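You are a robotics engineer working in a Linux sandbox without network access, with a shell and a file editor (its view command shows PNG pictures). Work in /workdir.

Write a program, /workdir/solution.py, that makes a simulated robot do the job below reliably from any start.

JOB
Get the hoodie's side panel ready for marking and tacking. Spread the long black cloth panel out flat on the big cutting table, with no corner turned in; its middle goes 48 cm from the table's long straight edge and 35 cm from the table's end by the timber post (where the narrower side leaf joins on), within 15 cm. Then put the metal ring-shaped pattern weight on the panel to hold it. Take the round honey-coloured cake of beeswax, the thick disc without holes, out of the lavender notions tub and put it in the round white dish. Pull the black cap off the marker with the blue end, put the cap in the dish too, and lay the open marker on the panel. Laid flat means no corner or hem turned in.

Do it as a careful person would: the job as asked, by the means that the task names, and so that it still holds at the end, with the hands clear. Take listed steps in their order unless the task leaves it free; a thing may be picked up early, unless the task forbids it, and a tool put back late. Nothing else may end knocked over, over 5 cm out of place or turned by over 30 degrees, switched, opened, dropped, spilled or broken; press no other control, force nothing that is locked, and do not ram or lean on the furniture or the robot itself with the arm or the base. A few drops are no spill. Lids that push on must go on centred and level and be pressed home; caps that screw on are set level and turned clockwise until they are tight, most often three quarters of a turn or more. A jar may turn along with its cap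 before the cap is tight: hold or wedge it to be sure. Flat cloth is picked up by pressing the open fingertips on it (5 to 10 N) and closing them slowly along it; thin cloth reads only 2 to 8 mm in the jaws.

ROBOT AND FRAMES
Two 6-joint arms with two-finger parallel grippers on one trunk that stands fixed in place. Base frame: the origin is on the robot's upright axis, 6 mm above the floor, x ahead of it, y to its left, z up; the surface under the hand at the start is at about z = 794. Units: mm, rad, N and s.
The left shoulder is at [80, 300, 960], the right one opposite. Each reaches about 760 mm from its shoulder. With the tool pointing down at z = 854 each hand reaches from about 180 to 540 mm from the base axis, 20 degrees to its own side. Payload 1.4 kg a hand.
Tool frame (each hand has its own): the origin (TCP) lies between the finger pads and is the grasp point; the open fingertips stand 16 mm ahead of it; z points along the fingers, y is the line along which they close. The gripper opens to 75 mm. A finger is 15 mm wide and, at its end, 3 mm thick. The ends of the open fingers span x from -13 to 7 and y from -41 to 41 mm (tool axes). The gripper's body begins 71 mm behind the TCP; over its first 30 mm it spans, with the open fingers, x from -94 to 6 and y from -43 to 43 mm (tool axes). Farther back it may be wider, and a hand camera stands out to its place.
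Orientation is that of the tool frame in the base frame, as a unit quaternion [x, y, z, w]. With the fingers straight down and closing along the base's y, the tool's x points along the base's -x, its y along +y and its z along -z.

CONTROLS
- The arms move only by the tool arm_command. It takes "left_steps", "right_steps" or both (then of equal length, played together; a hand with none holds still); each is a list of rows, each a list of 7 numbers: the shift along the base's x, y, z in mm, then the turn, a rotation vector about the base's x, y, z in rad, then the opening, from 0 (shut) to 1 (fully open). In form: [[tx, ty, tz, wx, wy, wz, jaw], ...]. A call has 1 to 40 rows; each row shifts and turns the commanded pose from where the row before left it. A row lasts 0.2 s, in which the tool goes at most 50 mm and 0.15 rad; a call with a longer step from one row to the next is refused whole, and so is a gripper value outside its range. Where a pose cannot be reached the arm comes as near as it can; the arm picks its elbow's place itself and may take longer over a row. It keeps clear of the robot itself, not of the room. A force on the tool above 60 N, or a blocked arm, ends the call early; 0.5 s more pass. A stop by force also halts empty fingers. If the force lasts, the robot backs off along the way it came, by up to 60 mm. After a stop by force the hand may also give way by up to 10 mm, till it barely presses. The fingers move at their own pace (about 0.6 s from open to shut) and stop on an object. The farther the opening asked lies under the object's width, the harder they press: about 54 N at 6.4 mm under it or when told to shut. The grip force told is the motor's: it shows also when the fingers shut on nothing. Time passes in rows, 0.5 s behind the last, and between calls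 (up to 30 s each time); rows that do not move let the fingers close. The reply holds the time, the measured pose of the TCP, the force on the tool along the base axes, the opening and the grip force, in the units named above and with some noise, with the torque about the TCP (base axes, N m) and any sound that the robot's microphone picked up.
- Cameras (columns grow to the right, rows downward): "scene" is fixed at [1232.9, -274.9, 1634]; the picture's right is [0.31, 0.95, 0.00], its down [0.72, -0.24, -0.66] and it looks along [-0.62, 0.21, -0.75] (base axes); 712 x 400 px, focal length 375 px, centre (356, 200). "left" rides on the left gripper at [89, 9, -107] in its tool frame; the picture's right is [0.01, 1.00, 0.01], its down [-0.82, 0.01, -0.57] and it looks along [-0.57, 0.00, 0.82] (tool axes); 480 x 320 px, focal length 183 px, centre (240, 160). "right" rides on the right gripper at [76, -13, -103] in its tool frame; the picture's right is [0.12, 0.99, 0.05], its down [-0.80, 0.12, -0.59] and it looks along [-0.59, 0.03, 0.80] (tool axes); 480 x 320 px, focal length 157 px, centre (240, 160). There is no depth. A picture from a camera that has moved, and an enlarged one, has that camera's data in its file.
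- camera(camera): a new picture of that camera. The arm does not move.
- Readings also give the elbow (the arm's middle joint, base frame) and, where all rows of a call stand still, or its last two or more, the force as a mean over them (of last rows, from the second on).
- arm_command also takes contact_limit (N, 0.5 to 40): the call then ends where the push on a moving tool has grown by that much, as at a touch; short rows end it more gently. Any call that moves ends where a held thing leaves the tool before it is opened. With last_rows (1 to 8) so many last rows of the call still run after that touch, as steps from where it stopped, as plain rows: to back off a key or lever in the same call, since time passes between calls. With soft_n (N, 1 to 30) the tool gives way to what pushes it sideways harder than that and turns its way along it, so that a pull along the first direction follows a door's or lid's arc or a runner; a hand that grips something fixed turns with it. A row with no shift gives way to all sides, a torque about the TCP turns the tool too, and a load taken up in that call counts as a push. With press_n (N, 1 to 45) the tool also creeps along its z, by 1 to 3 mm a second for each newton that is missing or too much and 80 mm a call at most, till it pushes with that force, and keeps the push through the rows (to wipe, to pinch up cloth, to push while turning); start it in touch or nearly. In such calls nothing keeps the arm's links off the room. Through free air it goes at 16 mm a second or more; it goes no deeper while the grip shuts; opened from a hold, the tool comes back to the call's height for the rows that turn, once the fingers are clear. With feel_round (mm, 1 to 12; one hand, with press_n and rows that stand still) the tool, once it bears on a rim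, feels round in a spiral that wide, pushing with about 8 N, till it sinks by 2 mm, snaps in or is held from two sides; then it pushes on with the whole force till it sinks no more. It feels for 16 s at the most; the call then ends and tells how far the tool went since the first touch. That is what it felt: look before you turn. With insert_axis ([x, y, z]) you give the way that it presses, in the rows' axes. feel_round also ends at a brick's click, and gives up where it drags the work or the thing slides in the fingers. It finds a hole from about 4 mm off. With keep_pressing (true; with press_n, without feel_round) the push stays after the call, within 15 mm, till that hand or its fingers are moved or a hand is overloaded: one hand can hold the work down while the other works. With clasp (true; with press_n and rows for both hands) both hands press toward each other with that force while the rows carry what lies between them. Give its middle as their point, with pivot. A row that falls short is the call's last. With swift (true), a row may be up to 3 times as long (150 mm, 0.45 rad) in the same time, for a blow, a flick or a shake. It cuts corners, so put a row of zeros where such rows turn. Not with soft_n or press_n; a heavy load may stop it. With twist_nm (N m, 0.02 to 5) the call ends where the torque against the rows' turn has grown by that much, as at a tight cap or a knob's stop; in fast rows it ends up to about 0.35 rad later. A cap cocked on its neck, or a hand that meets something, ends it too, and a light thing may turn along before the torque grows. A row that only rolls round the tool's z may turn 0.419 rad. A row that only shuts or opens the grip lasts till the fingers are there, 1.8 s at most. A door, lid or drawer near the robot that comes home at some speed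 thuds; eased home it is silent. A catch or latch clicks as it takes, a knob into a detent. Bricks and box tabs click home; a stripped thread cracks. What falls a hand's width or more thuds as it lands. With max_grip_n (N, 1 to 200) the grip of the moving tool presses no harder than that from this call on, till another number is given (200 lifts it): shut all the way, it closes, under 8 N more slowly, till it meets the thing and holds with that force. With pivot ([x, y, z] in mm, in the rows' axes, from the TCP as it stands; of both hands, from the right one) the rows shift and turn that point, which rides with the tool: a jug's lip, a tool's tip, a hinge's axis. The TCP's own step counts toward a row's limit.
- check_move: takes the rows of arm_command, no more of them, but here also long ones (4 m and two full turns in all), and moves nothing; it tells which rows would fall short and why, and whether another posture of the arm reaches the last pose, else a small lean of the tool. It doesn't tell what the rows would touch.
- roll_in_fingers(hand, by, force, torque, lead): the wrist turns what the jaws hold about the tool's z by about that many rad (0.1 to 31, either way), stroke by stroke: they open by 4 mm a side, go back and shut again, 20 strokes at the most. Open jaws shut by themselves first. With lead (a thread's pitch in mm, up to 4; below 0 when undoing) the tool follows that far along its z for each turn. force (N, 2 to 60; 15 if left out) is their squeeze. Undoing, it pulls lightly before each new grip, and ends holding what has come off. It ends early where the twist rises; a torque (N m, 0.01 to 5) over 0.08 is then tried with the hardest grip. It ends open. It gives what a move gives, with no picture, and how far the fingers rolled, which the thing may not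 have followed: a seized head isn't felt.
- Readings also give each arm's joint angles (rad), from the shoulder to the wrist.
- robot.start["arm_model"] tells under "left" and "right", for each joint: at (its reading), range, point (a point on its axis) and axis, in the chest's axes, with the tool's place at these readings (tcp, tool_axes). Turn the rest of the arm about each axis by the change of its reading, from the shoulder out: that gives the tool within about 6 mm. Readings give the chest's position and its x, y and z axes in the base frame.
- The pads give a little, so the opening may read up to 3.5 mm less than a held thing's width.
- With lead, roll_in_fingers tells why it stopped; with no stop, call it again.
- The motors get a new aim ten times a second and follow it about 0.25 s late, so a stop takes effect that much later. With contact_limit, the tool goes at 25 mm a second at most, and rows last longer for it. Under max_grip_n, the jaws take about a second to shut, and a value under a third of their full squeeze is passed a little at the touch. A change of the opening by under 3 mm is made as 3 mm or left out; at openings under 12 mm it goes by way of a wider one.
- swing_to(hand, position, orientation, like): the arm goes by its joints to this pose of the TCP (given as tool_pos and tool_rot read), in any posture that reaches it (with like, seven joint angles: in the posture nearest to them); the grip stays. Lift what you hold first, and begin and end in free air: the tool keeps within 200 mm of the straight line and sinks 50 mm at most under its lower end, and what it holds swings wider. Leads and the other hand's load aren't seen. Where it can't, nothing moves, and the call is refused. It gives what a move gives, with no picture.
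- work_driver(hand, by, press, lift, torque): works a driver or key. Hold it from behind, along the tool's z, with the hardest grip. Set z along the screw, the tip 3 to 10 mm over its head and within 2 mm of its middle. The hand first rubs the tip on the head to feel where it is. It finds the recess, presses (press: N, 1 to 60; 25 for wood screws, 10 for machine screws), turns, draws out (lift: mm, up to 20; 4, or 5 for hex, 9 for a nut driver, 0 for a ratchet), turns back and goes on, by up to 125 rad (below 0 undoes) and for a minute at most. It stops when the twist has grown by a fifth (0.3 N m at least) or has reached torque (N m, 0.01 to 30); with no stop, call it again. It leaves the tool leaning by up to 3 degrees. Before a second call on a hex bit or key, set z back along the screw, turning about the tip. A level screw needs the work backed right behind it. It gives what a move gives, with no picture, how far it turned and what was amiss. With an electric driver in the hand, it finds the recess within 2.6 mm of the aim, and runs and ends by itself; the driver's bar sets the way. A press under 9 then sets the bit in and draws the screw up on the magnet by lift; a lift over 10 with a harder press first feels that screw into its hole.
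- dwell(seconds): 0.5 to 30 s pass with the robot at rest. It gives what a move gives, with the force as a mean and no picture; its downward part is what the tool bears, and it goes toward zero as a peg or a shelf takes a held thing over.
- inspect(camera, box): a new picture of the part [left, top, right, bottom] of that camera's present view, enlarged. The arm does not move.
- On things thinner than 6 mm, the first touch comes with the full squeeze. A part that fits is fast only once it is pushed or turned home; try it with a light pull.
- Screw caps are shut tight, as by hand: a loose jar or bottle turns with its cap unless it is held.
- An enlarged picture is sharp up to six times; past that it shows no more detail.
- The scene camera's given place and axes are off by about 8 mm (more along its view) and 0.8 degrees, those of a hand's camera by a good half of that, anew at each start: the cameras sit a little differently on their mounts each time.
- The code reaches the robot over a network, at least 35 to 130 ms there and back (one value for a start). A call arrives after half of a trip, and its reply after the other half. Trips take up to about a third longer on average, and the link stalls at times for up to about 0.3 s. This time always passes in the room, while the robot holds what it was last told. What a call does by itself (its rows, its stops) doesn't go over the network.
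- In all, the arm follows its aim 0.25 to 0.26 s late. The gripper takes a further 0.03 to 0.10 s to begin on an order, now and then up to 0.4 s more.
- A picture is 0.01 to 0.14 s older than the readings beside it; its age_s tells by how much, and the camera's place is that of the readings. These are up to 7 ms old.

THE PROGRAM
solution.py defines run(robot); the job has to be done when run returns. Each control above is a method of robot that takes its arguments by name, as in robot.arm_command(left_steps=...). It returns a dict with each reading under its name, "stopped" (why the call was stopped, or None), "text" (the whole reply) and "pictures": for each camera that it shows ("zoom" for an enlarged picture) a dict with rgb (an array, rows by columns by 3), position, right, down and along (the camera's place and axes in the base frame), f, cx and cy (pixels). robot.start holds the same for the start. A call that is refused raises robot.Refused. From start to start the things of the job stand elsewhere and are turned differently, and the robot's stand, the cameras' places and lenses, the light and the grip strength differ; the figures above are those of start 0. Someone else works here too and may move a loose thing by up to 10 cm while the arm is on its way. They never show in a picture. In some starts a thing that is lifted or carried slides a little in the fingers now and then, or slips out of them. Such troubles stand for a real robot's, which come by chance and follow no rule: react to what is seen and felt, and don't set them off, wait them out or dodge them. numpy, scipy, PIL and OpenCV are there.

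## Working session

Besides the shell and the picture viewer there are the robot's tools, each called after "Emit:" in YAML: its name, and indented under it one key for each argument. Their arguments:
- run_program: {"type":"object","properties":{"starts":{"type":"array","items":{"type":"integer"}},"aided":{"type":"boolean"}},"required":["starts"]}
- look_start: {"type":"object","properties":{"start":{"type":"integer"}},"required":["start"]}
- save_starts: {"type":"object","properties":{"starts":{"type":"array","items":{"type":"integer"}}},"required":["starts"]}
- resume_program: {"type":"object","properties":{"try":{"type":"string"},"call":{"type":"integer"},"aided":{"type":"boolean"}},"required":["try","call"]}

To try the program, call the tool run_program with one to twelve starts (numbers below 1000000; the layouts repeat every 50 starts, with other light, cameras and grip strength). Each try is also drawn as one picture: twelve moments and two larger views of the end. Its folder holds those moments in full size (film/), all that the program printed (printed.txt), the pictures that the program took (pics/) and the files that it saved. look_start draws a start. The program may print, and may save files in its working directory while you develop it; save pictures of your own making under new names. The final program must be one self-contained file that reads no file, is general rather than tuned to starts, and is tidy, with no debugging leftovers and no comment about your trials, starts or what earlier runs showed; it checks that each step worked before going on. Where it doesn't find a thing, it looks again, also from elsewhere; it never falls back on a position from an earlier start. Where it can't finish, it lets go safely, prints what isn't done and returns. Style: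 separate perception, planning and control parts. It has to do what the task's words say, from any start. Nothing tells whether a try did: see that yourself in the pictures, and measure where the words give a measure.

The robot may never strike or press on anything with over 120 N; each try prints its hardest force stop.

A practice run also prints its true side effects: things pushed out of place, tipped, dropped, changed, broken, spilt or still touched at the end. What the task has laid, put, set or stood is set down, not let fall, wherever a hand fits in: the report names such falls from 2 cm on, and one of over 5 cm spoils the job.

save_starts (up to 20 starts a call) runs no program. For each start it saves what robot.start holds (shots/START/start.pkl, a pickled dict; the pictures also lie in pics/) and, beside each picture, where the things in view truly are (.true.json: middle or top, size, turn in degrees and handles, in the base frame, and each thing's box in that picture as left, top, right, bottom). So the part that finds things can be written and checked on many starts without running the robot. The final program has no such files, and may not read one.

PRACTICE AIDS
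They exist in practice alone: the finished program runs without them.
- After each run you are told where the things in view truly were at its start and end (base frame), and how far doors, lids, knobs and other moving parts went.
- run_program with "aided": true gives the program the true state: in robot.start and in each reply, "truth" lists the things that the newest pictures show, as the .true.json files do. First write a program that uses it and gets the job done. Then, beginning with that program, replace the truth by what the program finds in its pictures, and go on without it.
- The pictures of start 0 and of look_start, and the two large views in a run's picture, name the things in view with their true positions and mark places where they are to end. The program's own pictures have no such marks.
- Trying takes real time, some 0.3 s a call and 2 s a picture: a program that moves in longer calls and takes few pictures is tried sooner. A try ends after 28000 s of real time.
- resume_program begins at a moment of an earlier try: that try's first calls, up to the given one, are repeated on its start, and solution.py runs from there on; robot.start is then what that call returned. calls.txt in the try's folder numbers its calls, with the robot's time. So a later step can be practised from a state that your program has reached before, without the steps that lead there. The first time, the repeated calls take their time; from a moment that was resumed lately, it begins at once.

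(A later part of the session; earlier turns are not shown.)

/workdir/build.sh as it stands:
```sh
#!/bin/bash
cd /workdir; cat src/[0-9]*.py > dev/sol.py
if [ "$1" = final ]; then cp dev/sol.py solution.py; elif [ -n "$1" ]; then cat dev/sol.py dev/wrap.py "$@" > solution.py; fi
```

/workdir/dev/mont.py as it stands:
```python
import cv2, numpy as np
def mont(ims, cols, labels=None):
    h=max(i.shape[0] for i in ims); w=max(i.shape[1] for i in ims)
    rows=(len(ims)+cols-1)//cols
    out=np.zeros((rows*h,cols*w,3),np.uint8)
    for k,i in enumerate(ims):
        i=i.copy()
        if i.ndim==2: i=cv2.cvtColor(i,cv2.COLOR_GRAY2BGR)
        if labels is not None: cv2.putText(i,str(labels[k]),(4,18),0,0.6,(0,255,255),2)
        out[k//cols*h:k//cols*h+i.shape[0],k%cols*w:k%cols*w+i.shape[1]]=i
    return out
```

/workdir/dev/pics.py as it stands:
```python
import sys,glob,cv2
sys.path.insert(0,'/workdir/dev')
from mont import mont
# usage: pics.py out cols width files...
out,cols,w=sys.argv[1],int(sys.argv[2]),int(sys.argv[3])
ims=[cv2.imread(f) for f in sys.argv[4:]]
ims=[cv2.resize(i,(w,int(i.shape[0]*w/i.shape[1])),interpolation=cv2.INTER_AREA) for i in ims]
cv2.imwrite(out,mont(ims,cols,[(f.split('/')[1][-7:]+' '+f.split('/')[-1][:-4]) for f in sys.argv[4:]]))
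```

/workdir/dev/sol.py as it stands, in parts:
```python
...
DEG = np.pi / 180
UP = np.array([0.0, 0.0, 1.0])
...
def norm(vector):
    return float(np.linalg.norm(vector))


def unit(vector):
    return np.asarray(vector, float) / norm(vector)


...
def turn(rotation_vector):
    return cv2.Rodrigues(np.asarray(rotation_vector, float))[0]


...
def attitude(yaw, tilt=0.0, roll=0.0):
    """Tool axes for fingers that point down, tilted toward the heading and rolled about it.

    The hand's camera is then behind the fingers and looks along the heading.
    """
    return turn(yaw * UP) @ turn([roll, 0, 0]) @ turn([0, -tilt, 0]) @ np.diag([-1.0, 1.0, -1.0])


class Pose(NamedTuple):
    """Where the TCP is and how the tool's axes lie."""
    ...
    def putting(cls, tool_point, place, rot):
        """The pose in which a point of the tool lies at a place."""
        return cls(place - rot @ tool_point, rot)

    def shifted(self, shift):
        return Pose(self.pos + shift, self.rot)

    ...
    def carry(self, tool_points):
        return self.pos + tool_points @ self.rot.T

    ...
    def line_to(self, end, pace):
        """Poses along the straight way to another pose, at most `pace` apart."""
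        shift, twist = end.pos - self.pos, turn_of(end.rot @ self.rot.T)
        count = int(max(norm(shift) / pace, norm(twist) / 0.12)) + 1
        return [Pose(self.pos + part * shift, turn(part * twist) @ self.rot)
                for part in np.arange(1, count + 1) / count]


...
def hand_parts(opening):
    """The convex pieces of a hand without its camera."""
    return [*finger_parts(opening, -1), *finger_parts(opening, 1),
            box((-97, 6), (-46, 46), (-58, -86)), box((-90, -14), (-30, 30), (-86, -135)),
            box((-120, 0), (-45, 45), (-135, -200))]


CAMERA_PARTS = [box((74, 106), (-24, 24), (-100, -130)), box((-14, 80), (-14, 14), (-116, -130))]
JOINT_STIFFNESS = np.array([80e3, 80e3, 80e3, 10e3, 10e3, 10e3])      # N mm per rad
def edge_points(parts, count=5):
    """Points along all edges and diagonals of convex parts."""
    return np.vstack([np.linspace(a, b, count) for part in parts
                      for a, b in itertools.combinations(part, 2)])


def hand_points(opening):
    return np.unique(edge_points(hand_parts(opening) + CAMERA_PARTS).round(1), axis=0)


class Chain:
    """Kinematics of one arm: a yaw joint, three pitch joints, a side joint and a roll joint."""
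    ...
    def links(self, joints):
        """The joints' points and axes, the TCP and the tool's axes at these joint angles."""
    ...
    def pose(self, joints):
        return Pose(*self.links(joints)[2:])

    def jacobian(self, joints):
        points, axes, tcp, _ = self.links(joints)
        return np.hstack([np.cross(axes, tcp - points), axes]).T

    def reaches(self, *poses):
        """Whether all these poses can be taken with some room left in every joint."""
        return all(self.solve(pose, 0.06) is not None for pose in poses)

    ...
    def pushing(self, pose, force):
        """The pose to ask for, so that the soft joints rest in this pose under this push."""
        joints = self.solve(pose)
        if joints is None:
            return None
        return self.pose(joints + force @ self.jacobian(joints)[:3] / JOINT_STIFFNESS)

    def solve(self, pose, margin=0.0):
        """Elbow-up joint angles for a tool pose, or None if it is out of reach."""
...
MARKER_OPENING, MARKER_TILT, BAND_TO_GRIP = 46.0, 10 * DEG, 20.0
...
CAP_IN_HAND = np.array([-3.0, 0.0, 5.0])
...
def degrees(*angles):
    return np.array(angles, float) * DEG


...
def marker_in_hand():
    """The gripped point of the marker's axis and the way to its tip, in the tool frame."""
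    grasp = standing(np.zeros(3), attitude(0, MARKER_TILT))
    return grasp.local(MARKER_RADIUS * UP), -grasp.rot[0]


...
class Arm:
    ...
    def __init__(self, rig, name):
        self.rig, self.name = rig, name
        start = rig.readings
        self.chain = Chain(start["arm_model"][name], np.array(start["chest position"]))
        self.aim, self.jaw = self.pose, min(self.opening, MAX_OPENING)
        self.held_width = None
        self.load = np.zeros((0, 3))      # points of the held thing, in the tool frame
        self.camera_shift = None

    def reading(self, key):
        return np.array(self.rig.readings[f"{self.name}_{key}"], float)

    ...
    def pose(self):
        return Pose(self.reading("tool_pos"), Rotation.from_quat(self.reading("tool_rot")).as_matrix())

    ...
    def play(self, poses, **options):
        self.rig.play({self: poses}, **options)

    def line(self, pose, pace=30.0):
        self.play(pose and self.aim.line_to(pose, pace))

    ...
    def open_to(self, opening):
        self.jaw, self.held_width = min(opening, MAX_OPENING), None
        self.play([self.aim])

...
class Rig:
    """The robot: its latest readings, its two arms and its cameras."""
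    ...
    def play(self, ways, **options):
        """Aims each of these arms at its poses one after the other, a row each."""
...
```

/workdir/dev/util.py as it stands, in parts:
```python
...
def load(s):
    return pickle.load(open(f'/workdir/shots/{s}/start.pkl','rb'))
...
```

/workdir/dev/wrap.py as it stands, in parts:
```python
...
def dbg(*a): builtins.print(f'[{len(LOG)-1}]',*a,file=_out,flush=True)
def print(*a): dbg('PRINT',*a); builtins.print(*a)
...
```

```bash
cd /workdir && cat runs/013_start24/trace.txt | cut -c1-200
```

```text
[2] pre sep 54.6 [370.0, -199.0, 853.0] -135.0 92 par 107.0 FL [ 6.3 -6.7 -0.9] FR [-13.   15.3   0.6] 15.6 14.0 41.5
[3] wiggle sep 54.6 [370.0, -199.0, 853.0] -135.0 92 par 106.9 FL [  9.6 -11.1  -0.5] FR [-12.8  13.6   0. ] 15.6 14.0 41.7
[4] wiggle sep 55.3 [370.0, -199.0, 852.0] -135.0 92 par 106.7 FL [ 6.9 -8.  -1.3] FR [-13.7  15.2   0.1] 15.6 14.0 42.0
[5] twist sep 53.8 [370.0, -201.0, 849.0] -132.0 92 par 107.1 FL [ 11.4 -16.7  -0.4] FR [-12.9  14.1  -0.1] 15.1 14.0 39.6
[6] back sep 55.2 [368.0, -199.0, 848.0] -133.0 92 par 95.0 FL [-3.9  4.6 -1.3] FR [-2.1  1.2  2.9] 15.1 14.0 39.4
[7] t=212 l n=3 [ 364.3 -199.6  854.6] lag [-0.2  0.7 -3.9] [ 1.4 -1.5 -0.9] F [-2.5  2.9  0. ] T [ 2.7 -2.3 -0.9] o 15.3 _run_code<_run_module_as_main
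[7] light sep 55.2 [368.0, -199.0, 848.0] -132.0 92 par 94.9 FL [-2.5  2.9  0. ] FR [-0.3  0.8  1.7] 15.3 14.0 21.7
[8] light pull sep 55.2 [368.0, -199.0, 848.0] -133.0 92 par 108.1 FL [ 6.6 -7.9 -1.9] FR [-13.   15.   -1.1] 15.3 14.0 21.9
[9] TEXT ['heard: pop', 'stopped in row 3 (left hand): the force on the tool passed its limit at 91 N (the readings are from after the stop); the commanded pose is now the measured one']
[9] Traceback (most recent call last):
  File "solution.py", line 1587, in run
    try: (globals().get('main') or _run)(Spy(robot))
         ~~~~~~~~~~~~~~~~~~~~~~~~~~~~~~~^^^^^^^^^^^^
  File "solution.py", line 1623, in main
    go([26,28,28,24,20,20,20]); st('tug28')
    ~~^^^^^^^^^^^^^^^^^^^^^^^^
  File "solution.py", line 1613, in go
    rig.play({a:[a.chain.pushing((lp[i] if lp and a is L else aims[a]),x*sg[a]*d) for i,x in enumerate(fs)] for a in rig.arms},**k)
    ~~~~~~~~^^^^^^^^^^^^^^^^^^^^^^^^^^^^^^^^^^^^^^^^^^^^^^^^^^^^^^^^^^^^^^^^^^^^^^^^^^^^^^^^^^^^^^^^^^^^^^^^^^^^^^^^^^^^^^^^^^^^^^^
  File "solution.py", line 1107, in play
    need(not cut_short, cut_short)
    ~~~~^^^^^^^^^^^^^^^^^^^^^^^^^^
  File "solution.py", line 963, in need
    raise Trouble(trouble)
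<run_path>.Trouble: stopped in row 3 (left hand): the force on the tool passed its limit at 91 N (the readings are from after the stop); the commanded pose is now the measured one

[9] PRINT CRASH stopped in row 3 (left hand): the force on the tool passed its limit at 91 N (the readings are from after the stop); the commanded pose is now the measured one
```

```bash
cd /workdir
cat > dev/s_meet3.py <<'E'
import sys; sys.path.insert(0,'dev')
import pickle, numpy as np
from sol import *
from scipy.spatial import cKDTree
from scipy.optimize import minimize
np.set_printoptions(precision=2,suppress=True,linewidth=200)
st=pickle.load(open('shots/0/start.pkl','rb'))
C={h:Chain(st['arm_model'][h],np.array(st['chest position'])) for h in('left','right')}
L,R=C['left'],C['right']
hp=hand_points(30); hp=hp[np.unique((hp/18).round(),axis=0,return_index=True)[1]]
grip,to_tip=marker_in_hand(); F=30
def poses(v,t):
    cap=v[:3]*100; yaw,dip,rl,rr=v[3:7]
    B=turn(yaw*UP)@turn([0,dip,0]); ax=B[:,0]
    pull=Pose.putting(CAP_IN_HAND,cap,B@attitude(0,t,rl)); hold=Pose.putting(grip,cap+89*ax,B@attitude(0,MARKER_TILT,rr))
    return pull,hold,ax,cap
def solve_any(ch,p):
    lim=ch.limits; ch.limits=lim+[-9,9]
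    q=ch.solve(p); ch.limits=lim; return q
def ev(v,t,verbose=False):
    pull,hold,ax,cap=poses(v,t); pen=0; out=[]; pts=[]; arms=[]
    for ch,p,f in((L,pull,-ax),(R,hold,ax)):
        q=solve_any(ch,p)
        if q is None: return 1e5+norm(cap-[400,-100,950])
        dq=F*f@ch.jacobian(q)[:3]/JOINT_STIFFNESS
        for qq in(q,q+1.15*dq): pen+=2000*(np.maximum(ch.limits[:,0]+.15-qq,0).sum()+np.maximum(qq-ch.limits[:,1]+.15,0).sum())
        sw=np.vstack([ch.pose(q+k*dq).carry(hp) for k in(0,.7,1.4)])
        pen+=3*max(865-sw[:,2].min(),0)+3*max(190-sw[:,0].min(),0)+3*max(0,np.minimum(sw[:,1]-0,930-sw[:,2]).max())
        pts.append(p.carry(hp)); j=ch.links(q)[0]; arms.append(np.vstack([np.linspace(a,b,8) for a,b in zip(j[1:],j[2:])]))
        out.append((norm(ch.pose(q+dq).pos-p.pos),abs(dq).max(),q,dq,sw[:,2].min()))
    gap=min(cKDTree(pts[0]).query(pts[1])[0].min(),cKDTree(pts[0]).query(arms[1])[0].min()-45,cKDTree(pts[1]).query(arms[0])[0].min()-45,cKDTree(arms[0]).query(arms[1])[0].min()-90)
    pen+=5*max(45-gap,0)
    if verbose:
        cam=pull.carry(np.array([89,9,-150.])); ray=unit(cap-cam); land=cap+ray*(800-cap[2])/ray[2]
        print('t',round(t/DEG),'cap',cap.round(),'ang',(v[3:]/DEG).round(),'gap',round(gap),'pen',round(pen),'land',land.round(),'ray',ray)
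        for o in out: print('    ',round(o[0]),o[2],o[3],round(o[4]))
    return pen+out[0][0]+out[1][0]+300*max(out[0][1],out[1][1])
if __name__=='__main__':
  rng=np.random.default_rng(0)
  for t in map(float,sys.argv[1:]):
    t*=DEG
    S=np.c_[rng.uniform(2.8,5.5,4000),rng.uniform(-3,1,4000),rng.uniform(8.8,11,4000),rng.uniform(-2.2,.8,4000),rng.uniform(-1.2,1.5,4000),rng.uniform(-2.5,2.5,(4000,2))]
    e=np.array([ev(s,t) for s in S]); res=[]
    for s in S[np.argsort(e)[:4]]:
        r=minimize(ev,s,args=(t,),method='Nelder-Mead',options=dict(maxfev=1500,initial_simplex=np.vstack([s,s+.3*np.eye(7)]))); res.append((r.fun,r.x))
    for f,x in sorted(res,key=lambda a:a[0])[:2]: ev(x,t,True)
E
./build.sh; (timeout 550 python3 dev/s_meet3.py 10 35 > /tmp/a &  timeout 550 python3 dev/s_meet3.py 70 95 >/tmp/b; wait; cat /tmp/a /tmp/b)
```

```text
t 10 cap [ 467. -154. 1210.] ang [-14. -39. -78.  75.] gap 59 pen 0 land [  1. 934. 800.] ray [ 0.37 -0.87  0.33]
     124 [0.58 0.95 0.28 0.43 0.6  0.78] [ 0.1   0.07  0.06  0.36 -0.36  0.  ] 1087
     115 [-0.09  0.39  0.94  0.43  0.46  0.68] [-0.07 -0.02 -0.06 -0.35  0.33  0.  ] 1189
t 10 cap [ 353. -243.  976.] ang [-33.  -1. -66.  75.] gap 58 pen 0 land [ 464. -905.  800.] ray [ 0.16 -0.95 -0.25]
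     121 [0.82 1.29 0.24 0.84 0.59 0.76] [ 0.11 -0.    0.02  0.37 -0.36  0.  ] 945
     123 [-0.47  0.14  2.29 -0.11  0.39  0.79] [-0.07  0.01 -0.09 -0.29  0.37  0.  ] 950
t 35 cap [ 245. -162.  983.] ang [-80.  -2. -68.   6.] gap 45 pen 0 land [ -306. -2448.   800.] ray [-0.23 -0.97 -0.08]
     46 [0.85 0.83 1.09 0.86 0.31 0.12] [-0.04 -0.    0.05  0.33 -0.06  0.  ] 939
     103 [ 0.21 -0.34  2.03  1.36  1.78  1.6 ] [-0.08 -0.   -0.    0.02  0.51  0.  ] 978
t 35 cap [ 332.   16. 1017.] ang [-56.   5. -81.  93.] gap 74 pen 0 land [  705. -2183.   800.] ray [ 0.17 -0.98 -0.1 ]
     37 [ 0.37  0.53  1.54  1.07  0.18 -0.03] [-0.02 -0.03  0.05  0.27  0.01  0.  ] 973
     145 [ 0.63  0.06  2.86 -1.39  1.78  1.66] [-0.15  0.01  0.01  0.06  0.51  0.  ] 934
t 70 cap [ 369. -394.  975.] ang [-59.   4. -87.  70.] gap 72 pen 0 land [ 386304. -436194.     800.] ray [ 0.66 -0.75 -0.  ]
     76 [ 1.02  1.45  0.34 -0.14  1.22  1.51] [ 0.04 -0.02 -0.    0.02 -0.29  0.  ] 933
     125 [-0.9   0.25  2.08  0.14  0.46  0.72] [-0.08  0.01 -0.08 -0.34  0.34  0.  ] 950
t 70 cap [ 345. -338.  939.] ang [-66.  17. -43.  58.] gap 61 pen 0 land [  905. -1326.   800.] ray [ 0.49 -0.86 -0.12]
     64 [1.04 1.29 0.3  0.55 1.24 0.66] [ 0.   -0.06 -0.01  0.28 -0.18  0.  ] 924
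     139 [-0.83  0.15  2.32  0.2   0.66  0.8 ] [-0.08  0.02 -0.08 -0.37  0.37  0.  ] 893
t 95 cap [ 363. -359. 1180.] ang [-62.  -9.   8.  68.] gap 46 pen 0 land [240.  28. 800.] ray [ 0.22 -0.7   0.68]
     15 [ 1.17  0.91  0.74 -0.31  1.64 -0.17] [ 0.02 -0.04  0.01  0.07  0.01 -0.  ] 1040
     129 [-0.83 -0.08  1.55  0.75  0.59  0.78] [-0.09  0.07 -0.03 -0.36  0.36  0.  ] 1157
t 95 cap [ 352. -356. 1026.] ang [-62.   7.   7.  65.] gap 45 pen 0 land [205.  35. 800.] ray [ 0.31 -0.82  0.47]
     20 [ 1.18  0.91  1.1  -0.41  1.66 -0.11] [ 0.02 -0.05  0.02  0.07  0.01 -0.  ] 918
     127 [-0.86  0.    2.11  0.39  0.56  0.76] [-0.08  0.03 -0.06 -0.36  0.36  0.  ] 996
```

```bash
cd /workdir && cat > dev/x_pull1.py <<'E'
def main(robot):
    rig=Rig(robot); L,R=rig.arms
    for a in rig.arms: a.jaw=0.0
    d=R.pose.rot@marker_in_hand()[1]; sg={L:1,R:-1}
    L.open_to(30); L.line(L.aim.shifted(-36*d),10); L.grip(15,100)
    rig.play({a:a.aim.line_to(a.aim.shifted([30,0,90]),10) for a in rig.arms})
    def trial(tag,fl,fr=None,**k):
        fs={L:fl,R:fl if fr is None else fr}; t0=rig.readings['t']
        ways={a:[a.chain.pushing(aims[a],x*sg[a]*d) for x in fs[a]] for a in rig.arms if len(fs[a])}
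        try: rig.play(ways,**k); ok=True
        except Trouble as e: ok=False; dbg(str(e)[:60])
        dbg(tag,ok,'dt',round(rig.readings['t']-t0,1),'par',round((L.pose.pos-R.pose.pos)@d,1),'FL',L.reading('wrist_force'),'FR',R.reading('wrist_force'),
            [(round(norm(a.chain.pushing(aims[a],max(fs[a])*sg[a]*d).pos-aims[a].pos)),round(abs(max(fs[a])*d@a.chain.jacobian(a.chain.solve(aims[a]))[:3]/JOINT_STIFFNESS).max(),2).item()) for a in ways])
        return ok
    def pre():
        nonlocal aims
        aims={a:a.aim for a in rig.arms}; trial('pre',np.linspace(0,22,12))
    aims=None; pre()
    for top in (28,31,34,37):
        ramp=list(np.arange(25,top+1,3.))
        if not trial(f'tug{top}',ramp+[top]+ramp[::-1]+[22,22]): pre()
    for top in (25,26,27,28,30):
        if not trial(f'hold{top}',[top]*8): pre(); break
    for top in (26,29,32,35):
        if not trial(f'right{top}',[],[top]*8): break
E
./build.sh dev/resume.py dev/x_pull1.py
```

```text
(no output)
```

Emit:
resume_program:
  try: "011_start24"
  call: 138
  aided: true

```text
start 24: the program ran to its end; ended at 196 s after 5 calls; force stops 0; side effects: marker blue is still touched; marker blue lies mostly off the cloth; picture: runs/014_start24/film.png
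truly, at the start (base frame, mm): black side panel middle [553.0, -351.0, 805.0], its own corners [[379.0, -307.0, 805.0], [388.0, -419.0, 805.0], [724.0, -389.0, 805.0], [715.0, -277.0, 805.0]], 100% lying open; left end of the cutting table top [770.0, -84.0, 803.0], turned -83.0 degrees; pattern weight middle [494.0, -192.0, 807.0], turned -96.0 degrees; cake of beeswax middle [485.0, 116.0, 815.0], turned -78.0 degrees; sorting dish top [484.0, -23.0, 810.0], turned -102.0 degrees; fabric marker middle [390.0, -233.0, 811.0], turned -84.0 degrees; spool of thread middle [368.0, 288.0, 832.0], turned -89.0 degrees; thread cone middle [391.0, 235.0, 852.0], turned -89.0 degrees; marker cap middle [336.0, -238.0, 811.0], turned -84.0 degrees; spare button middle [334.0, 212.0, 809.0], turned -89.0 degrees; spool of thread middle [417.0, 296.0, 832.0], turned -89.0 degrees; spool of thread middle [430.0, 335.0, 832.0], turned -89.0 degrees; thimble middle [370.0, 187.0, 817.0], turned -89.0 degrees; spare button middle [340.0, 179.0, 808.0], turned -59.0 degrees; thread cone middle [480.0, 306.0, 852.0], turned -89.0 degrees; card of bias binding middle [457.0, 233.0, 812.0], turned -81.0 degrees
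truly, at the end (base frame, mm): black side panel middle [655.0, -137.0, 805.0], its own corners [[528.0, -263.0, 805.0], [628.0, -313.0, 805.0], [774.0, -9.0, 805.0], [674.0, 40.0, 805.0]], 100% lying open; left end of the cutting table top [770.0, -84.0, 803.0], turned -83.0 degrees; pattern weight middle [664.0, -147.0, 810.0], turned -95.0 degrees; cake of beeswax middle [500.0, -23.0, 818.0], turned -61.0 degrees; sorting dish top [489.0, -25.0, 810.0], turned -101.0 degrees; fabric marker middle [410.0, -241.0, 872.0], turned -134.0 degrees; marker cap middle [374.0, -200.0, 870.0], turned -134.0 degrees; sorting dish middle [489.0, -25.0, 821.0], turned -101.0 degrees; chalk pencil middle [460.0, 86.0, 812.0], turned -99.0 degrees; ribbed plastic tag middle [407.0, 147.0, 809.0], turned -114.0 degrees; thread cone middle [532.0, 147.0, 839.0], turned 47.0 degrees; thimble middle [370.0, 187.0, 817.0], turned -89.0 degrees; spare button middle [334.0, 212.0, 809.0], turned -89.0 degrees
CRASH t_short)
    ~~~~^^^^^^^^^^^^^^^^^^^^^^^^^^
  File "solution.py", line 963, in need
    raise Trouble(trouble)
<run_path>.Trouble: an arm fell short of its aim
```

```bash
cd /workdir && cat runs/014_start24/trace.txt | cut -c1-170 | tail -n +3
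```

```text
[4] t=194 l n=4 [ 390.4 -228.3  861.8] lag [ 2.7 -0.5  3.4] [-0.2 -0.5  0.1] F [-5.1  7.6 -0.2] T [-0.2  0.1 -0.4] o 14.3 grip<_run_code<_run_module_as_main
[5] TEXT ['left hand out of reach, approached as far as the arm can: row 3 (row 3: the arm is stretched; short by 10.0 mm and 0.0 rad)']
[5] Traceback (most recent call last):
  File "solution.py", line 1587, in run
    try: (globals().get('main') or _run)(Spy(robot))
         ~~~~~~~~~~~~~~~~~~~~~~~~~~~~~~~^^^^^^^^^^^^
  File "solution.py", line 1606, in main
    rig.play({a:a.aim.line_to(a.aim.shifted([30,0,90]),10) for a in rig.arms})
    ~~~~~~~~^^^^^^^^^^^^^^^^^^^^^^^^^^^^^^^^^^^^^^^^^^^^^^^^^^^^^^^^^^^^^^^^^^
  File "solution.py", line 1107, in play
    need(not cut_short, cut_short)
    ~~~~^^^^^^^^^^^^^^^^^^^^^^^^^^
  File "solution.py", line 963, in need
    raise Trouble(trouble)
<run_path>.Trouble: an arm fell short of its aim

[5] PRINT CRASH t_short)
    ~~~~^^^^^^^^^^^^^^^^^^^^^^^^^^
  File "solution.py", line 963, in need
    raise Trouble(trouble)
<run_path>.Trouble: an arm fell short of its aim
```

```bash
cd /workdir && sed -i 's/\[30,0,90\]/[0,110,100]/' dev/x_pull1.py && ./build.sh dev/resume.py dev/x_pull1.py
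```

```text
(no output)
```

Emit:
resume_program:
  try: "011_start24"
  call: 138
  aided: true

```text
start 24: the program ran to its end; ended at 228 s after 19 calls; force stops 0; side effects: marker blue is still touched; marker blue lies mostly off the cloth; picture: runs/015_start24/film.png
truly, at the start (base frame, mm): black side panel middle [553.0, -351.0, 805.0], its own corners [[379.0, -307.0, 805.0], [388.0, -419.0, 805.0], [724.0, -389.0, 805.0], [715.0, -277.0, 805.0]], 100% lying open; left end of the cutting table top [770.0, -84.0, 803.0], turned -83.0 degrees; pattern weight middle [494.0, -192.0, 807.0], turned -96.0 degrees; cake of beeswax middle [485.0, 116.0, 815.0], turned -78.0 degrees; sorting dish top [484.0, -23.0, 810.0], turned -102.0 degrees; fabric marker middle [390.0, -233.0, 811.0], turned -84.0 degrees; spool of thread middle [368.0, 288.0, 832.0], turned -89.0 degrees; thread cone middle [391.0, 235.0, 852.0], turned -89.0 degrees; marker cap middle [336.0, -238.0, 811.0], turned -84.0 degrees; spare button middle [334.0, 212.0, 809.0], turned -89.0 degrees; spool of thread middle [417.0, 296.0, 832.0], turned -89.0 degrees; spool of thread middle [430.0, 335.0, 832.0], turned -89.0 degrees; thimble middle [370.0, 187.0, 817.0], turned -89.0 degrees; spare button middle [340.0, 179.0, 808.0], turned -59.0 degrees; thread cone middle [480.0, 306.0, 852.0], turned -89.0 degrees; card of bias binding middle [457.0, 233.0, 812.0], turned -81.0 degrees
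truly, at the end (base frame, mm): black side panel middle [655.0, -137.0, 805.0], its own corners [[528.0, -263.0, 805.0], [628.0, -313.0, 805.0], [774.0, -9.0, 805.0], [674.0, 40.0, 805.0]], 100% lying open; left end of the cutting table top [770.0, -84.0, 803.0], turned -83.0 degrees; pattern weight middle [664.0, -147.0, 810.0], turned -95.0 degrees; cake of beeswax middle [500.0, -23.0, 818.0], turned -61.0 degrees; sorting dish top [489.0, -25.0, 810.0], turned -101.0 degrees; fabric marker middle [407.0, -145.0, 931.0], turned -139.0 degrees; marker cap middle [371.0, -103.0, 932.0], turned -139.0 degrees; sorting dish middle [489.0, -25.0, 821.0], turned -101.0 degrees; chalk pencil middle [460.0, 86.0, 812.0], turned -99.0 degrees; ribbed plastic tag middle [407.0, 147.0, 809.0], turned -114.0 degrees; thread cone middle [532.0, 147.0, 839.0], turned 47.0 degrees; thimble middle [370.0, 187.0, 817.0], turned -89.0 degrees; spare button middle [334.0, 212.0, 809.0], turned -89.0 degrees; thread cone middle [391.0, 235.0, 852.0], turned -89.0 degrees; notions tub middle [496.0, 224.0, 829.0], turned -89.0 degrees; card of bias binding middle [457.0, 233.0, 812.0], turned -81.0 degrees
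```

```bash
cd /workdir && cat runs/015_start24/trace.txt | cut -c1-170 | tail -n +4 | grep -v '^  '
```

```text
[6] pre True dt 3.0 par 68.2 FL [ 12.5 -16.   -1.5] FR [-11.8  13.3  -1.4] [(133, 0.48), (115, 0.37)]
[7] TEXT ['stopped in row 4 (left hand): the arm was blocked; the commanded pose is now the measured one']
[7] stopped in row 4 (left hand): the arm was blocked; the comma
[7] tug28 False dt 1.2 par 55.1 FL [0.5 1.4 2.5] FR [-3.6 -2.9  0.6] [(166, 0.61), (146, 0.47)]
[8] pre True dt 3.1 par 68.7 FL [ 10.5 -10.8  -2.5] FR [-14.    9.9   2.5] [(133, 0.48), (115, 0.36)]
[9] TEXT ['stopped in row 4 (left hand): the arm was blocked; the commanded pose is now the measured one']
[9] stopped in row 4 (left hand): the arm was blocked; the comma
[9] tug31 False dt 1.2 par 54.8 FL [-1.8  1.8 -0.6] FR [-2.  -1.9  0. ] [(183, 0.68), (162, 0.51)]
[10] pre True dt 3.2 par 69.0 FL [ 15.  -18.1   0.4] FR [-11.7   9.3   1.4] [(134, 0.48), (115, 0.36)]
[11] TEXT ['stopped in row 4 (left hand): the arm was blocked; the commanded pose is now the measured one']
[11] stopped in row 4 (left hand): the arm was blocked; the comma
[11] tug34 False dt 1.2 par 54.6 FL [-1.6  2.9  1.1] FR [-2.2 -2.5  0.3] [(199, 0.74), (178, 0.56)]
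[12] pre True dt 2.9 par 69.4 FL [ 12.  -12.6  -0.8] FR [-14.8  13.    0.5] [(134, 0.48), (116, 0.36)]
[13] TEXT ['stopped in row 4 (left hand): the arm was blocked; the commanded pose is now the measured one']
[13] stopped in row 4 (left hand): the arm was blocked; the comma
[13] tug37 False dt 1.3 par 54.5 FL [-1.4  1.7  0.8] FR [-3.2 -3.2  0.2] [(215, 0.81), (194, 0.61)]
[14] pre True dt 2.9 par 69.8 FL [ 16.  -17.    1.8] FR [-13.2  11.8  -0.6] [(134, 0.48), (116, 0.36)]
[15] TEXT ['stopped in row 4 (left hand): the arm was blocked; the commanded pose is now the measured one']
[15] stopped in row 4 (left hand): the arm was blocked; the comma
[15] hold25 False dt 1.3 par 54.9 FL [0.4 0.6 0.5] FR [-1.3 -1.9  0.8] [(151, 0.54), (132, 0.41)]
[16] pre True dt 2.9 par 69.5 FL [  9.9 -10.4  -1. ] FR [-14.2  12.9   0. ] [(135, 0.48), (117, 0.36)]
[17] right26 True dt 2.2 par 70.5 FL [ 12.3 -13.5  -0.7] FR [-15.6  14.6  -0.2] [(138, 0.42)]
[18] right29 True dt 2.2 par 71.3 FL [ 11.8 -13.8  -0.4] FR [-19.6  16.6  -0.2] [(154, 0.47)]
[19] TEXT ['stopped in row 4 (left hand): the arm was blocked; the commanded pose is now the measured one']
[19] stopped in row 4 (left hand): the arm was blocked; the comma
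[19] right32 False dt 1.2 par 54.7 FL [ 0.3 -0.3  0.6] FR [-3.9 -2.7  1.8] [(170, 0.52)]
```

```bash
cd /workdir && cat > dev/s_meet4.py <<'E'
from s_meet3 import *
def ev2(v,t):
    pull,hold,ax,cap=poses(v,t); e=ev(v,t)
    if e>1e4: return e
    for ch,p,f in((L,pull,-ax),(R,hold,ax)):
        q=solve_any(ch,p); e+=1500*max(.35-q[4],0)+1500*max(.5-q[2],0)+3000*max(abs(F*f@ch.jacobian(q)[:3]/JOINT_STIFFNESS).max()-.34,0)
    return e+3*max(370-cap[0],0)+.3*max(cap[2]-970,0)
for t in map(float,sys.argv[1:]):
    t*=DEG
    for s in ([3.8,-1.5,9.7,-.8,0,-1.2,1.2],[3.8,-.5,9.7,-.5,0,-1.2,1.2],[3.8,-2.5,9.7,-.6,.2,-.9,1.2],[3.8,-1.5,9.7,-.5,-.6,-1.2,1.2]):
        s=np.array(s)
        for k in range(2):
            r=minimize(ev2,s,args=(t,),method='Nelder-Mead',options=dict(maxfev=700,initial_simplex=np.vstack([s,s+.2*np.eye(7)]))); s=r.x
        print(round(r.fun),end=' '); ev(r.x,t,True)
E
cd /workdir; (timeout 550 python3 dev/s_meet4.py 35 > /tmp/a &  timeout 550 python3 dev/s_meet4.py 55 >/tmp/b; wait; cat /tmp/a /tmp/b | sed 's/land.*ray/ray/')
```

```text
583 t 35 cap [ 429. -171.  937.] ang [-43.  21. -66.  37.] gap 68 pen 0 ray [ 0.32 -0.85 -0.43]
     108 [0.65 1.2  0.5  0.86 0.66 0.78] [ 0.03 -0.07 -0.    0.34 -0.34  0.  ] 918
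     164 [-0.13  0.49  1.67  0.67  1.    0.9 ] [-0.12  0.04 -0.04 -0.4   0.4   0.  ] 882
593 t 35 cap [ 518. -145.  970.] ang [-36.   3. -64.  50.] gap 69 pen 0 ray [ 0.5  -0.85 -0.18]
     92 [0.53 1.19 0.5  0.55 0.66 0.78] [ 0.03 -0.01  0.03  0.34 -0.34  0.  ] 943
     188 [-0.04  0.6   1.37  0.48  0.99  0.9 ] [-0.14  0.01 -0.06 -0.4   0.4   0.  ] 949
492 t 35 cap [ 394. -262.  979.] ang [-35.   7. -54.  69.] gap 70 pen 0 ray [ 0.52 -0.8  -0.32]
     144 [0.86 1.11 0.5  0.66 1.03 0.89] [ 0.1  -0.04  0.02  0.38 -0.38  0.  ] 961
     124 [-0.46  0.32  1.98  0.24  0.47  0.72] [-0.08  0.02 -0.08 -0.34  0.34  0.  ] 944
506 t 35 cap [ 437. -268.  997.] ang [-32.  -3. -57.  70.] gap 71 pen 0 ray [ 0.58 -0.8  -0.14]
     148 [0.82 1.13 0.5  0.46 1.03 0.89] [ 0.1  -0.    0.03  0.38 -0.38  0.  ] 942
     128 [-0.42  0.38  1.8   0.19  0.47  0.72] [-0.08  0.01 -0.08 -0.34  0.34  0.  ] 979
365 t 55 cap [ 483. -285.  970.] ang [-28.   7. -55.  73.] gap 72 pen 0 ray [ 0.83 -0.54 -0.13]
     150 [0.86 1.18 0.5  0.34 1.42 1.04] [ 0.12 -0.04  0.01  0.26 -0.34  0.  ] 943
     113 [-0.41  0.74  1.42  0.38  0.38  0.72] [-0.07  0.02 -0.06 -0.31  0.34  0.  ] 928
366 t 55 cap [ 492. -205.  945.] ang [-18.  18. -39.  69.] gap 72 pen 0 ray [ 0.87 -0.38 -0.33]
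     150 [0.81 1.06 0.6  0.65 1.55 0.94] [ 0.12 -0.07 -0.    0.31 -0.32  0.  ] 930
     116 [-0.21  0.93  1.19  0.62  0.43  0.7 ] [-0.08  0.04 -0.04 -0.33  0.33  0.  ] 865
352 t 55 cap [ 425. -313.  949.] ang [-40.  10. -58.  69.] gap 72 pen 0 ray [ 0.69 -0.7  -0.18]
     126 [0.91 1.22 0.5  0.34 1.24 1.04] [ 0.09 -0.04  0.01  0.25 -0.34  0.  ] 932
     125 [-0.56  0.52  1.84  0.24  0.47  0.72] [-0.08  0.02 -0.08 -0.34  0.34  0.  ] 905
360 t 55 cap [ 459. -283.  939.] ang [-32.  13. -53.  69.] gap 73 pen 0 ray [ 0.78 -0.58 -0.24]
     139 [0.87 1.2  0.5  0.43 1.36 1.02] [ 0.1  -0.05  0.    0.27 -0.34  0.  ] 923
     120 [-0.43  0.71  1.58  0.38  0.45  0.7 ] [-0.08  0.02 -0.06 -0.34  0.33  0.  ] 887
```

```bash
cd /workdir && cat > dev/s_meet5.py <<'E'
from s_meet3 import *
res=[]
t=45*DEG
for x,y,z,yaw,dip,rl,rr in itertools.product((380,410),(-250,-275,-300),(950,),(-35,-40,-45),(15,),(-45,-52,-60),(60,68,75)):
    v=np.r_[x/100,y/100,z/100,degrees(yaw,dip,rl,rr)]
    pull,hold,ax,cap=poses(v,t); qs=[L.solve(pull,.1),R.solve(hold,.1)]
    if any(q is None for q in qs): continue
    m=max(abs(F*ax@ch.jacobian(q)[:3]/JOINT_STIFFNESS).max() for ch,q in zip((L,R),qs))
    side=np.cross(UP,ax)
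    if L.reaches(*[pull.shifted(60*UP+s*side+f*ax) for s in(-30,30) for f in(0,)],pull.shifted([25,-25,20])): res.append((m,v))
for m,v in sorted(res,key=lambda a:a[0])[:6]: ev(v,t,True)
E
python3 dev/s_meet5.py; python3 dev/pics.py dev/o.png 2 640 runs/011_start24/pics/000_scene.png $(ls runs/011_start19/film/*.png | sed -n 9p); ls runs/011_start19/film/
```

```text
t 45 cap [ 380. -250.  950.] ang [-35.  15. -60.  68.] gap 73 pen 71 land [ 660. -579.  800.] ray [ 0.61 -0.72 -0.33]
     136 [0.87 0.85 1.14 0.2  1.12 1.08] [ 0.1  -0.06  0.02  0.26 -0.39  0.  ] 932
     124 [-0.45  0.38  2.08  0.19  0.47  0.76] [-0.08  0.02 -0.08 -0.33  0.35  0.  ] 894
t 45 cap [ 380. -250.  950.] ang [-35.  15. -60.  60.] gap 73 pen 71 land [ 660. -579.  800.] ray [ 0.61 -0.72 -0.33]
     136 [0.87 0.85 1.14 0.2  1.12 1.08] [ 0.1  -0.06  0.02  0.26 -0.39  0.  ] 932
     132 [-0.42  0.38  1.96  0.44  0.59  0.63] [-0.08  0.02 -0.07 -0.41  0.3   0.  ] 906
t 45 cap [ 380. -250.  950.] ang [-35.  15. -60.  75.] gap 73 pen 71 land [ 660. -579.  800.] ray [ 0.61 -0.72 -0.33]
     136 [0.87 0.85 1.14 0.2  1.12 1.08] [ 0.1  -0.06  0.02  0.26 -0.39  0.  ] 932
     122 [-0.47  0.4   2.19 -0.13  0.38  0.94] [-0.08  0.02 -0.08 -0.24  0.42  0.  ] 883
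00_0s.png
01_9s.png
02_33s.png
03_40s.png
04_46s.png
05_71s.png
06_86s.png
07_99s.png
08_125s.png
09_147s.png
10_183s.png
11_206s.png
```

View /workdir/dev/o.png

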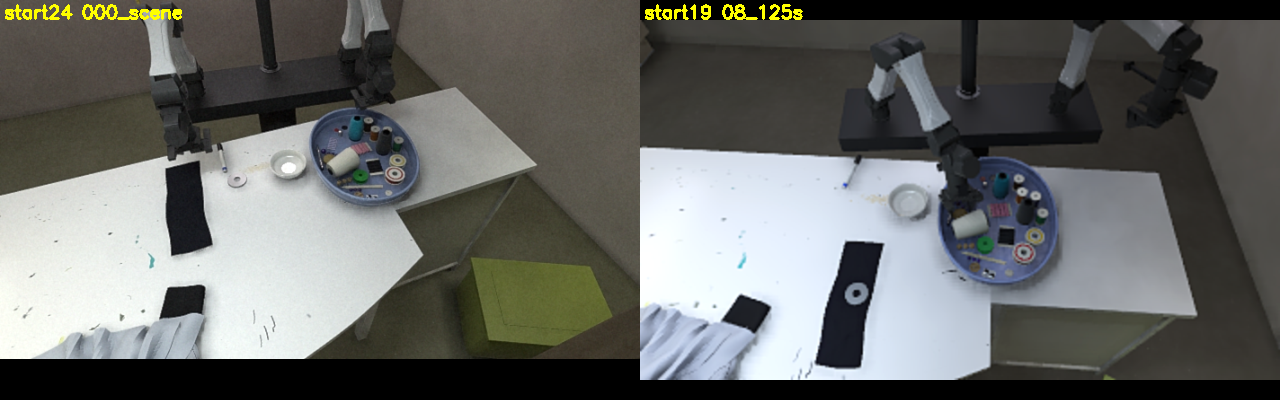

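```bash
cd /workdir && cat > dev/s_meet5.py <<'E'
from s_meet3 import *
res=[]
t=45*DEG
for x,y,z,yaw,dip,rl,rr in itertools.product((390,410,430),(-180,-200,-220,-240),(945,),(-28,-32,-36,-40),(15,),(-50,-55,-60),(60,64,68,72)):
    v=np.r_[x/100,y/100,z/100,degrees(yaw,dip,rl,rr)]
    pull,hold,ax,cap=poses(v,t); qs=[L.solve(pull,.1),R.solve(hold,.1)]
    if any(q is None for q in qs): continue
    m=max(abs(F*ax@ch.jacobian(q)[:3]/JOINT_STIFFNESS).max() for ch,q in zip((L,R),qs))
    side=np.cross(UP,ax)
    if L.reaches(*[pull.shifted(60*UP+s*side+f*ax) for s in(-30,30) for f in(0,)],pull.shifted([25,-25,20])): res.append((m,v))
for m,v in sorted(res,key=lambda a:a[0])[:6]: ev(v,t,True)
E
python3 dev/s_meet5.py| sed 's/land.*//'
```

```text
t 45 cap [ 390. -220.  945.] ang [-32.  15. -50.  64.] gap 72 pen 88 
     140 [0.86 0.8  1.15 0.35 1.21 0.93] [ 0.1  -0.05  0.03  0.34 -0.36  0.  ] 928
     132 [-0.34  0.4   2.01  0.23  0.55  0.77] [-0.08  0.02 -0.07 -0.35  0.36  0.  ] 895
t 45 cap [ 410. -200.  945.] ang [-28.  15. -50.  64.] gap 72 pen 62 
     142 [0.81 0.76 1.21 0.32 1.23 0.95] [ 0.1  -0.05  0.03  0.33 -0.36  0.  ] 928
     134 [-0.26  0.48  1.89  0.26  0.56  0.79] [-0.09  0.02 -0.07 -0.35  0.36  0.  ] 895
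t 45 cap [ 390. -220.  945.] ang [-36.  15. -55.  60.] gap 72 pen 24 
     130 [0.83 0.81 1.17 0.29 1.1  0.95] [ 0.08 -0.05  0.03  0.32 -0.36  0.  ] 927
     140 [-0.34  0.35  2.04  0.26  0.63  0.79] [-0.09  0.02 -0.07 -0.37  0.37  0.  ] 902
t 45 cap [ 390. -200.  945.] ang [-32.  15. -50.  60.] gap 72 pen 77 
     137 [0.83 0.73 1.26 0.31 1.19 0.92] [ 0.09 -0.05  0.04  0.35 -0.35  0.  ] 928
     140 [-0.27  0.37  2.    0.27  0.63  0.79] [-0.09  0.02 -0.07 -0.37  0.37  0.  ] 902
t 45 cap [ 410. -220.  945.] ang [-28.  15. -50.  64.] gap 72 pen 74 
     146 [0.84 0.83 1.09 0.36 1.25 0.97] [ 0.11 -0.05  0.03  0.33 -0.37  0.  ] 928
     129 [-0.31  0.51  1.83  0.36  0.54  0.7 ] [-0.08  0.02 -0.07 -0.37  0.33  0.  ] 895
t 45 cap [ 410. -220.  945.] ang [-28.  15. -50.  68.] gap 73 pen 74 
     146 [0.84 0.83 1.09 0.36 1.25 0.97] [ 0.11 -0.05  0.03  0.33 -0.37  0.  ] 928
     126 [-0.32  0.51  1.9   0.22  0.48  0.78] [-0.08  0.02 -0.07 -0.32  0.36  0.  ] 889
```

```bash
cd /workdir && cat > dev/s_meet6.py <<'E'
from s_meet3 import *
t=45*DEG; v=np.r_[4,-2.1,9.45,degrees(-33,15,-52,63)]; ev(v,t,True)
pull,hold,ax,cap=poses(v,t); side=unit(np.cross(UP,ax))
A,B=hand_points(46),hold.carry(edge_points(hand_parts(14)+CAMERA_PARTS,12))
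mk=cap+np.outer(np.linspace(-19,118,30),ax)
for up,s,f in itertools.product((35,55,80),(-15,10,35,60),(-25,0)):
    p=pull.shifted(up*UP+s*side+f*ax); cam=p.carry(np.array([89,9,-107.]))
    rays=(B-cam)/np.linalg.norm(B-cam,axis=1)[:,None]
    sep=min(np.linalg.norm(rays-unit(c-cam),axis=1).min()*norm(cap-cam) for c in mk[:9])-8
    r=unit(cap-cam); loc=r@p.rot
    print(up,s,f,L.reaches(p),'gap',round(cKDTree(B).query(p.carry(A))[0].min()),'mk',round(cKDTree(mk).query(p.carry(A))[0].min()-8),'sep',round(sep),'land',(cap+r*(800-cap[2])/r[2])[:2].round(),'dir',(np.arctan2(loc[:2],loc[2])/DEG).round())
E
python3 dev/s_meet6.py
```

```text
t 45 cap [ 400. -210.  945.] ang [-33.  15. -52.  63.] gap 72 pen 34 land [ 657. -485.  800.] ray [ 0.64 -0.68 -0.36]
     135 [0.82 0.79 1.17 0.33 1.16 0.93] [ 0.09 -0.05  0.03  0.34 -0.36  0.  ] 927
     137 [-0.3   0.4   2.01  0.19  0.59  0.83] [-0.09  0.02 -0.07 -0.34  0.38  0.  ] 897
35 -15 -25 True gap 32 mk 4 sep -8 land [ 645. -373.] dir [-38.  11.]
35 -15 0 True gap 35 mk 1 sep -7 land [ 627. -361.] dir [-36.  12.]
35 10 -25 True gap 55 mk 12 sep -6 land [ 621. -411.] dir [-31.   4.]
35 10 0 True gap 58 mk 7 sep -5 land [ 600. -402.] dir [-29.   5.]
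35 35 -25 True gap 79 mk 33 sep -5 land [ 596. -448.] dir [-26.  -1.]
35 35 0 True gap 82 mk 31 sep -4 land [ 573. -444.] dir [-23.  -1.]
35 60 -25 True gap 103 mk 49 sep -4 land [ 571. -486.] dir [-20.  -6.]
35 60 0 True gap 97 mk 47 sep -3 land [ 547. -485.] dir [-17.  -7.]
55 -15 -25 True gap 27 mk 23 sep -4 land [ 596. -340.] dir [-34.  15.]
55 -15 0 True gap 30 mk 19 sep -2 land [ 579. -329.] dir [-33.  17.]
55 10 -25 True gap 52 mk 26 sep -3 land [ 577. -371.] dir [-28.   9.]
55 10 0 True gap 55 mk 20 sep -1 land [ 557. -361.] dir [-26.  10.]
55 35 -25 True gap 77 mk 42 sep -2 land [ 557. -401.] dir [-23.   4.]
55 35 0 True gap 79 mk 38 sep 0 land [ 536. -394.] dir [-20.   4.]
55 60 -25 True gap 102 mk 63 sep -1 land [ 537. -431.] dir [-18.  -1.]
55 60 0 True gap 104 mk 60 sep 1 land [ 515. -426.] dir [-14.  -1.]
80 -15 -25 True gap 39 mk 48 sep 1 land [ 557. -314.] dir [-30.  20.]
80 -15 0 True gap 39 mk 42 sep 3 land [ 541. -304.] dir [-28.  22.]
80 10 -25 True gap 59 mk 49 sep 2 land [ 541. -339.] dir [-25.  14.]
80 10 0 True gap 60 mk 43 sep 4 land [ 524. -330.] dir [-22.  15.]
80 35 -25 True gap 82 mk 59 sep 3 land [ 526. -363.] dir [-20.   9.]
80 35 0 True gap 83 mk 55 sep 4 land [ 508. -355.] dir [-17.  10.]
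80 60 -25 True gap 106 mk 77 sep 4 land [ 510. -387.] dir [-15.   4.]
80 60 0 True gap 106 mk 73 sep 5 land [ 491. -381.] dir [-12.   4.]
```

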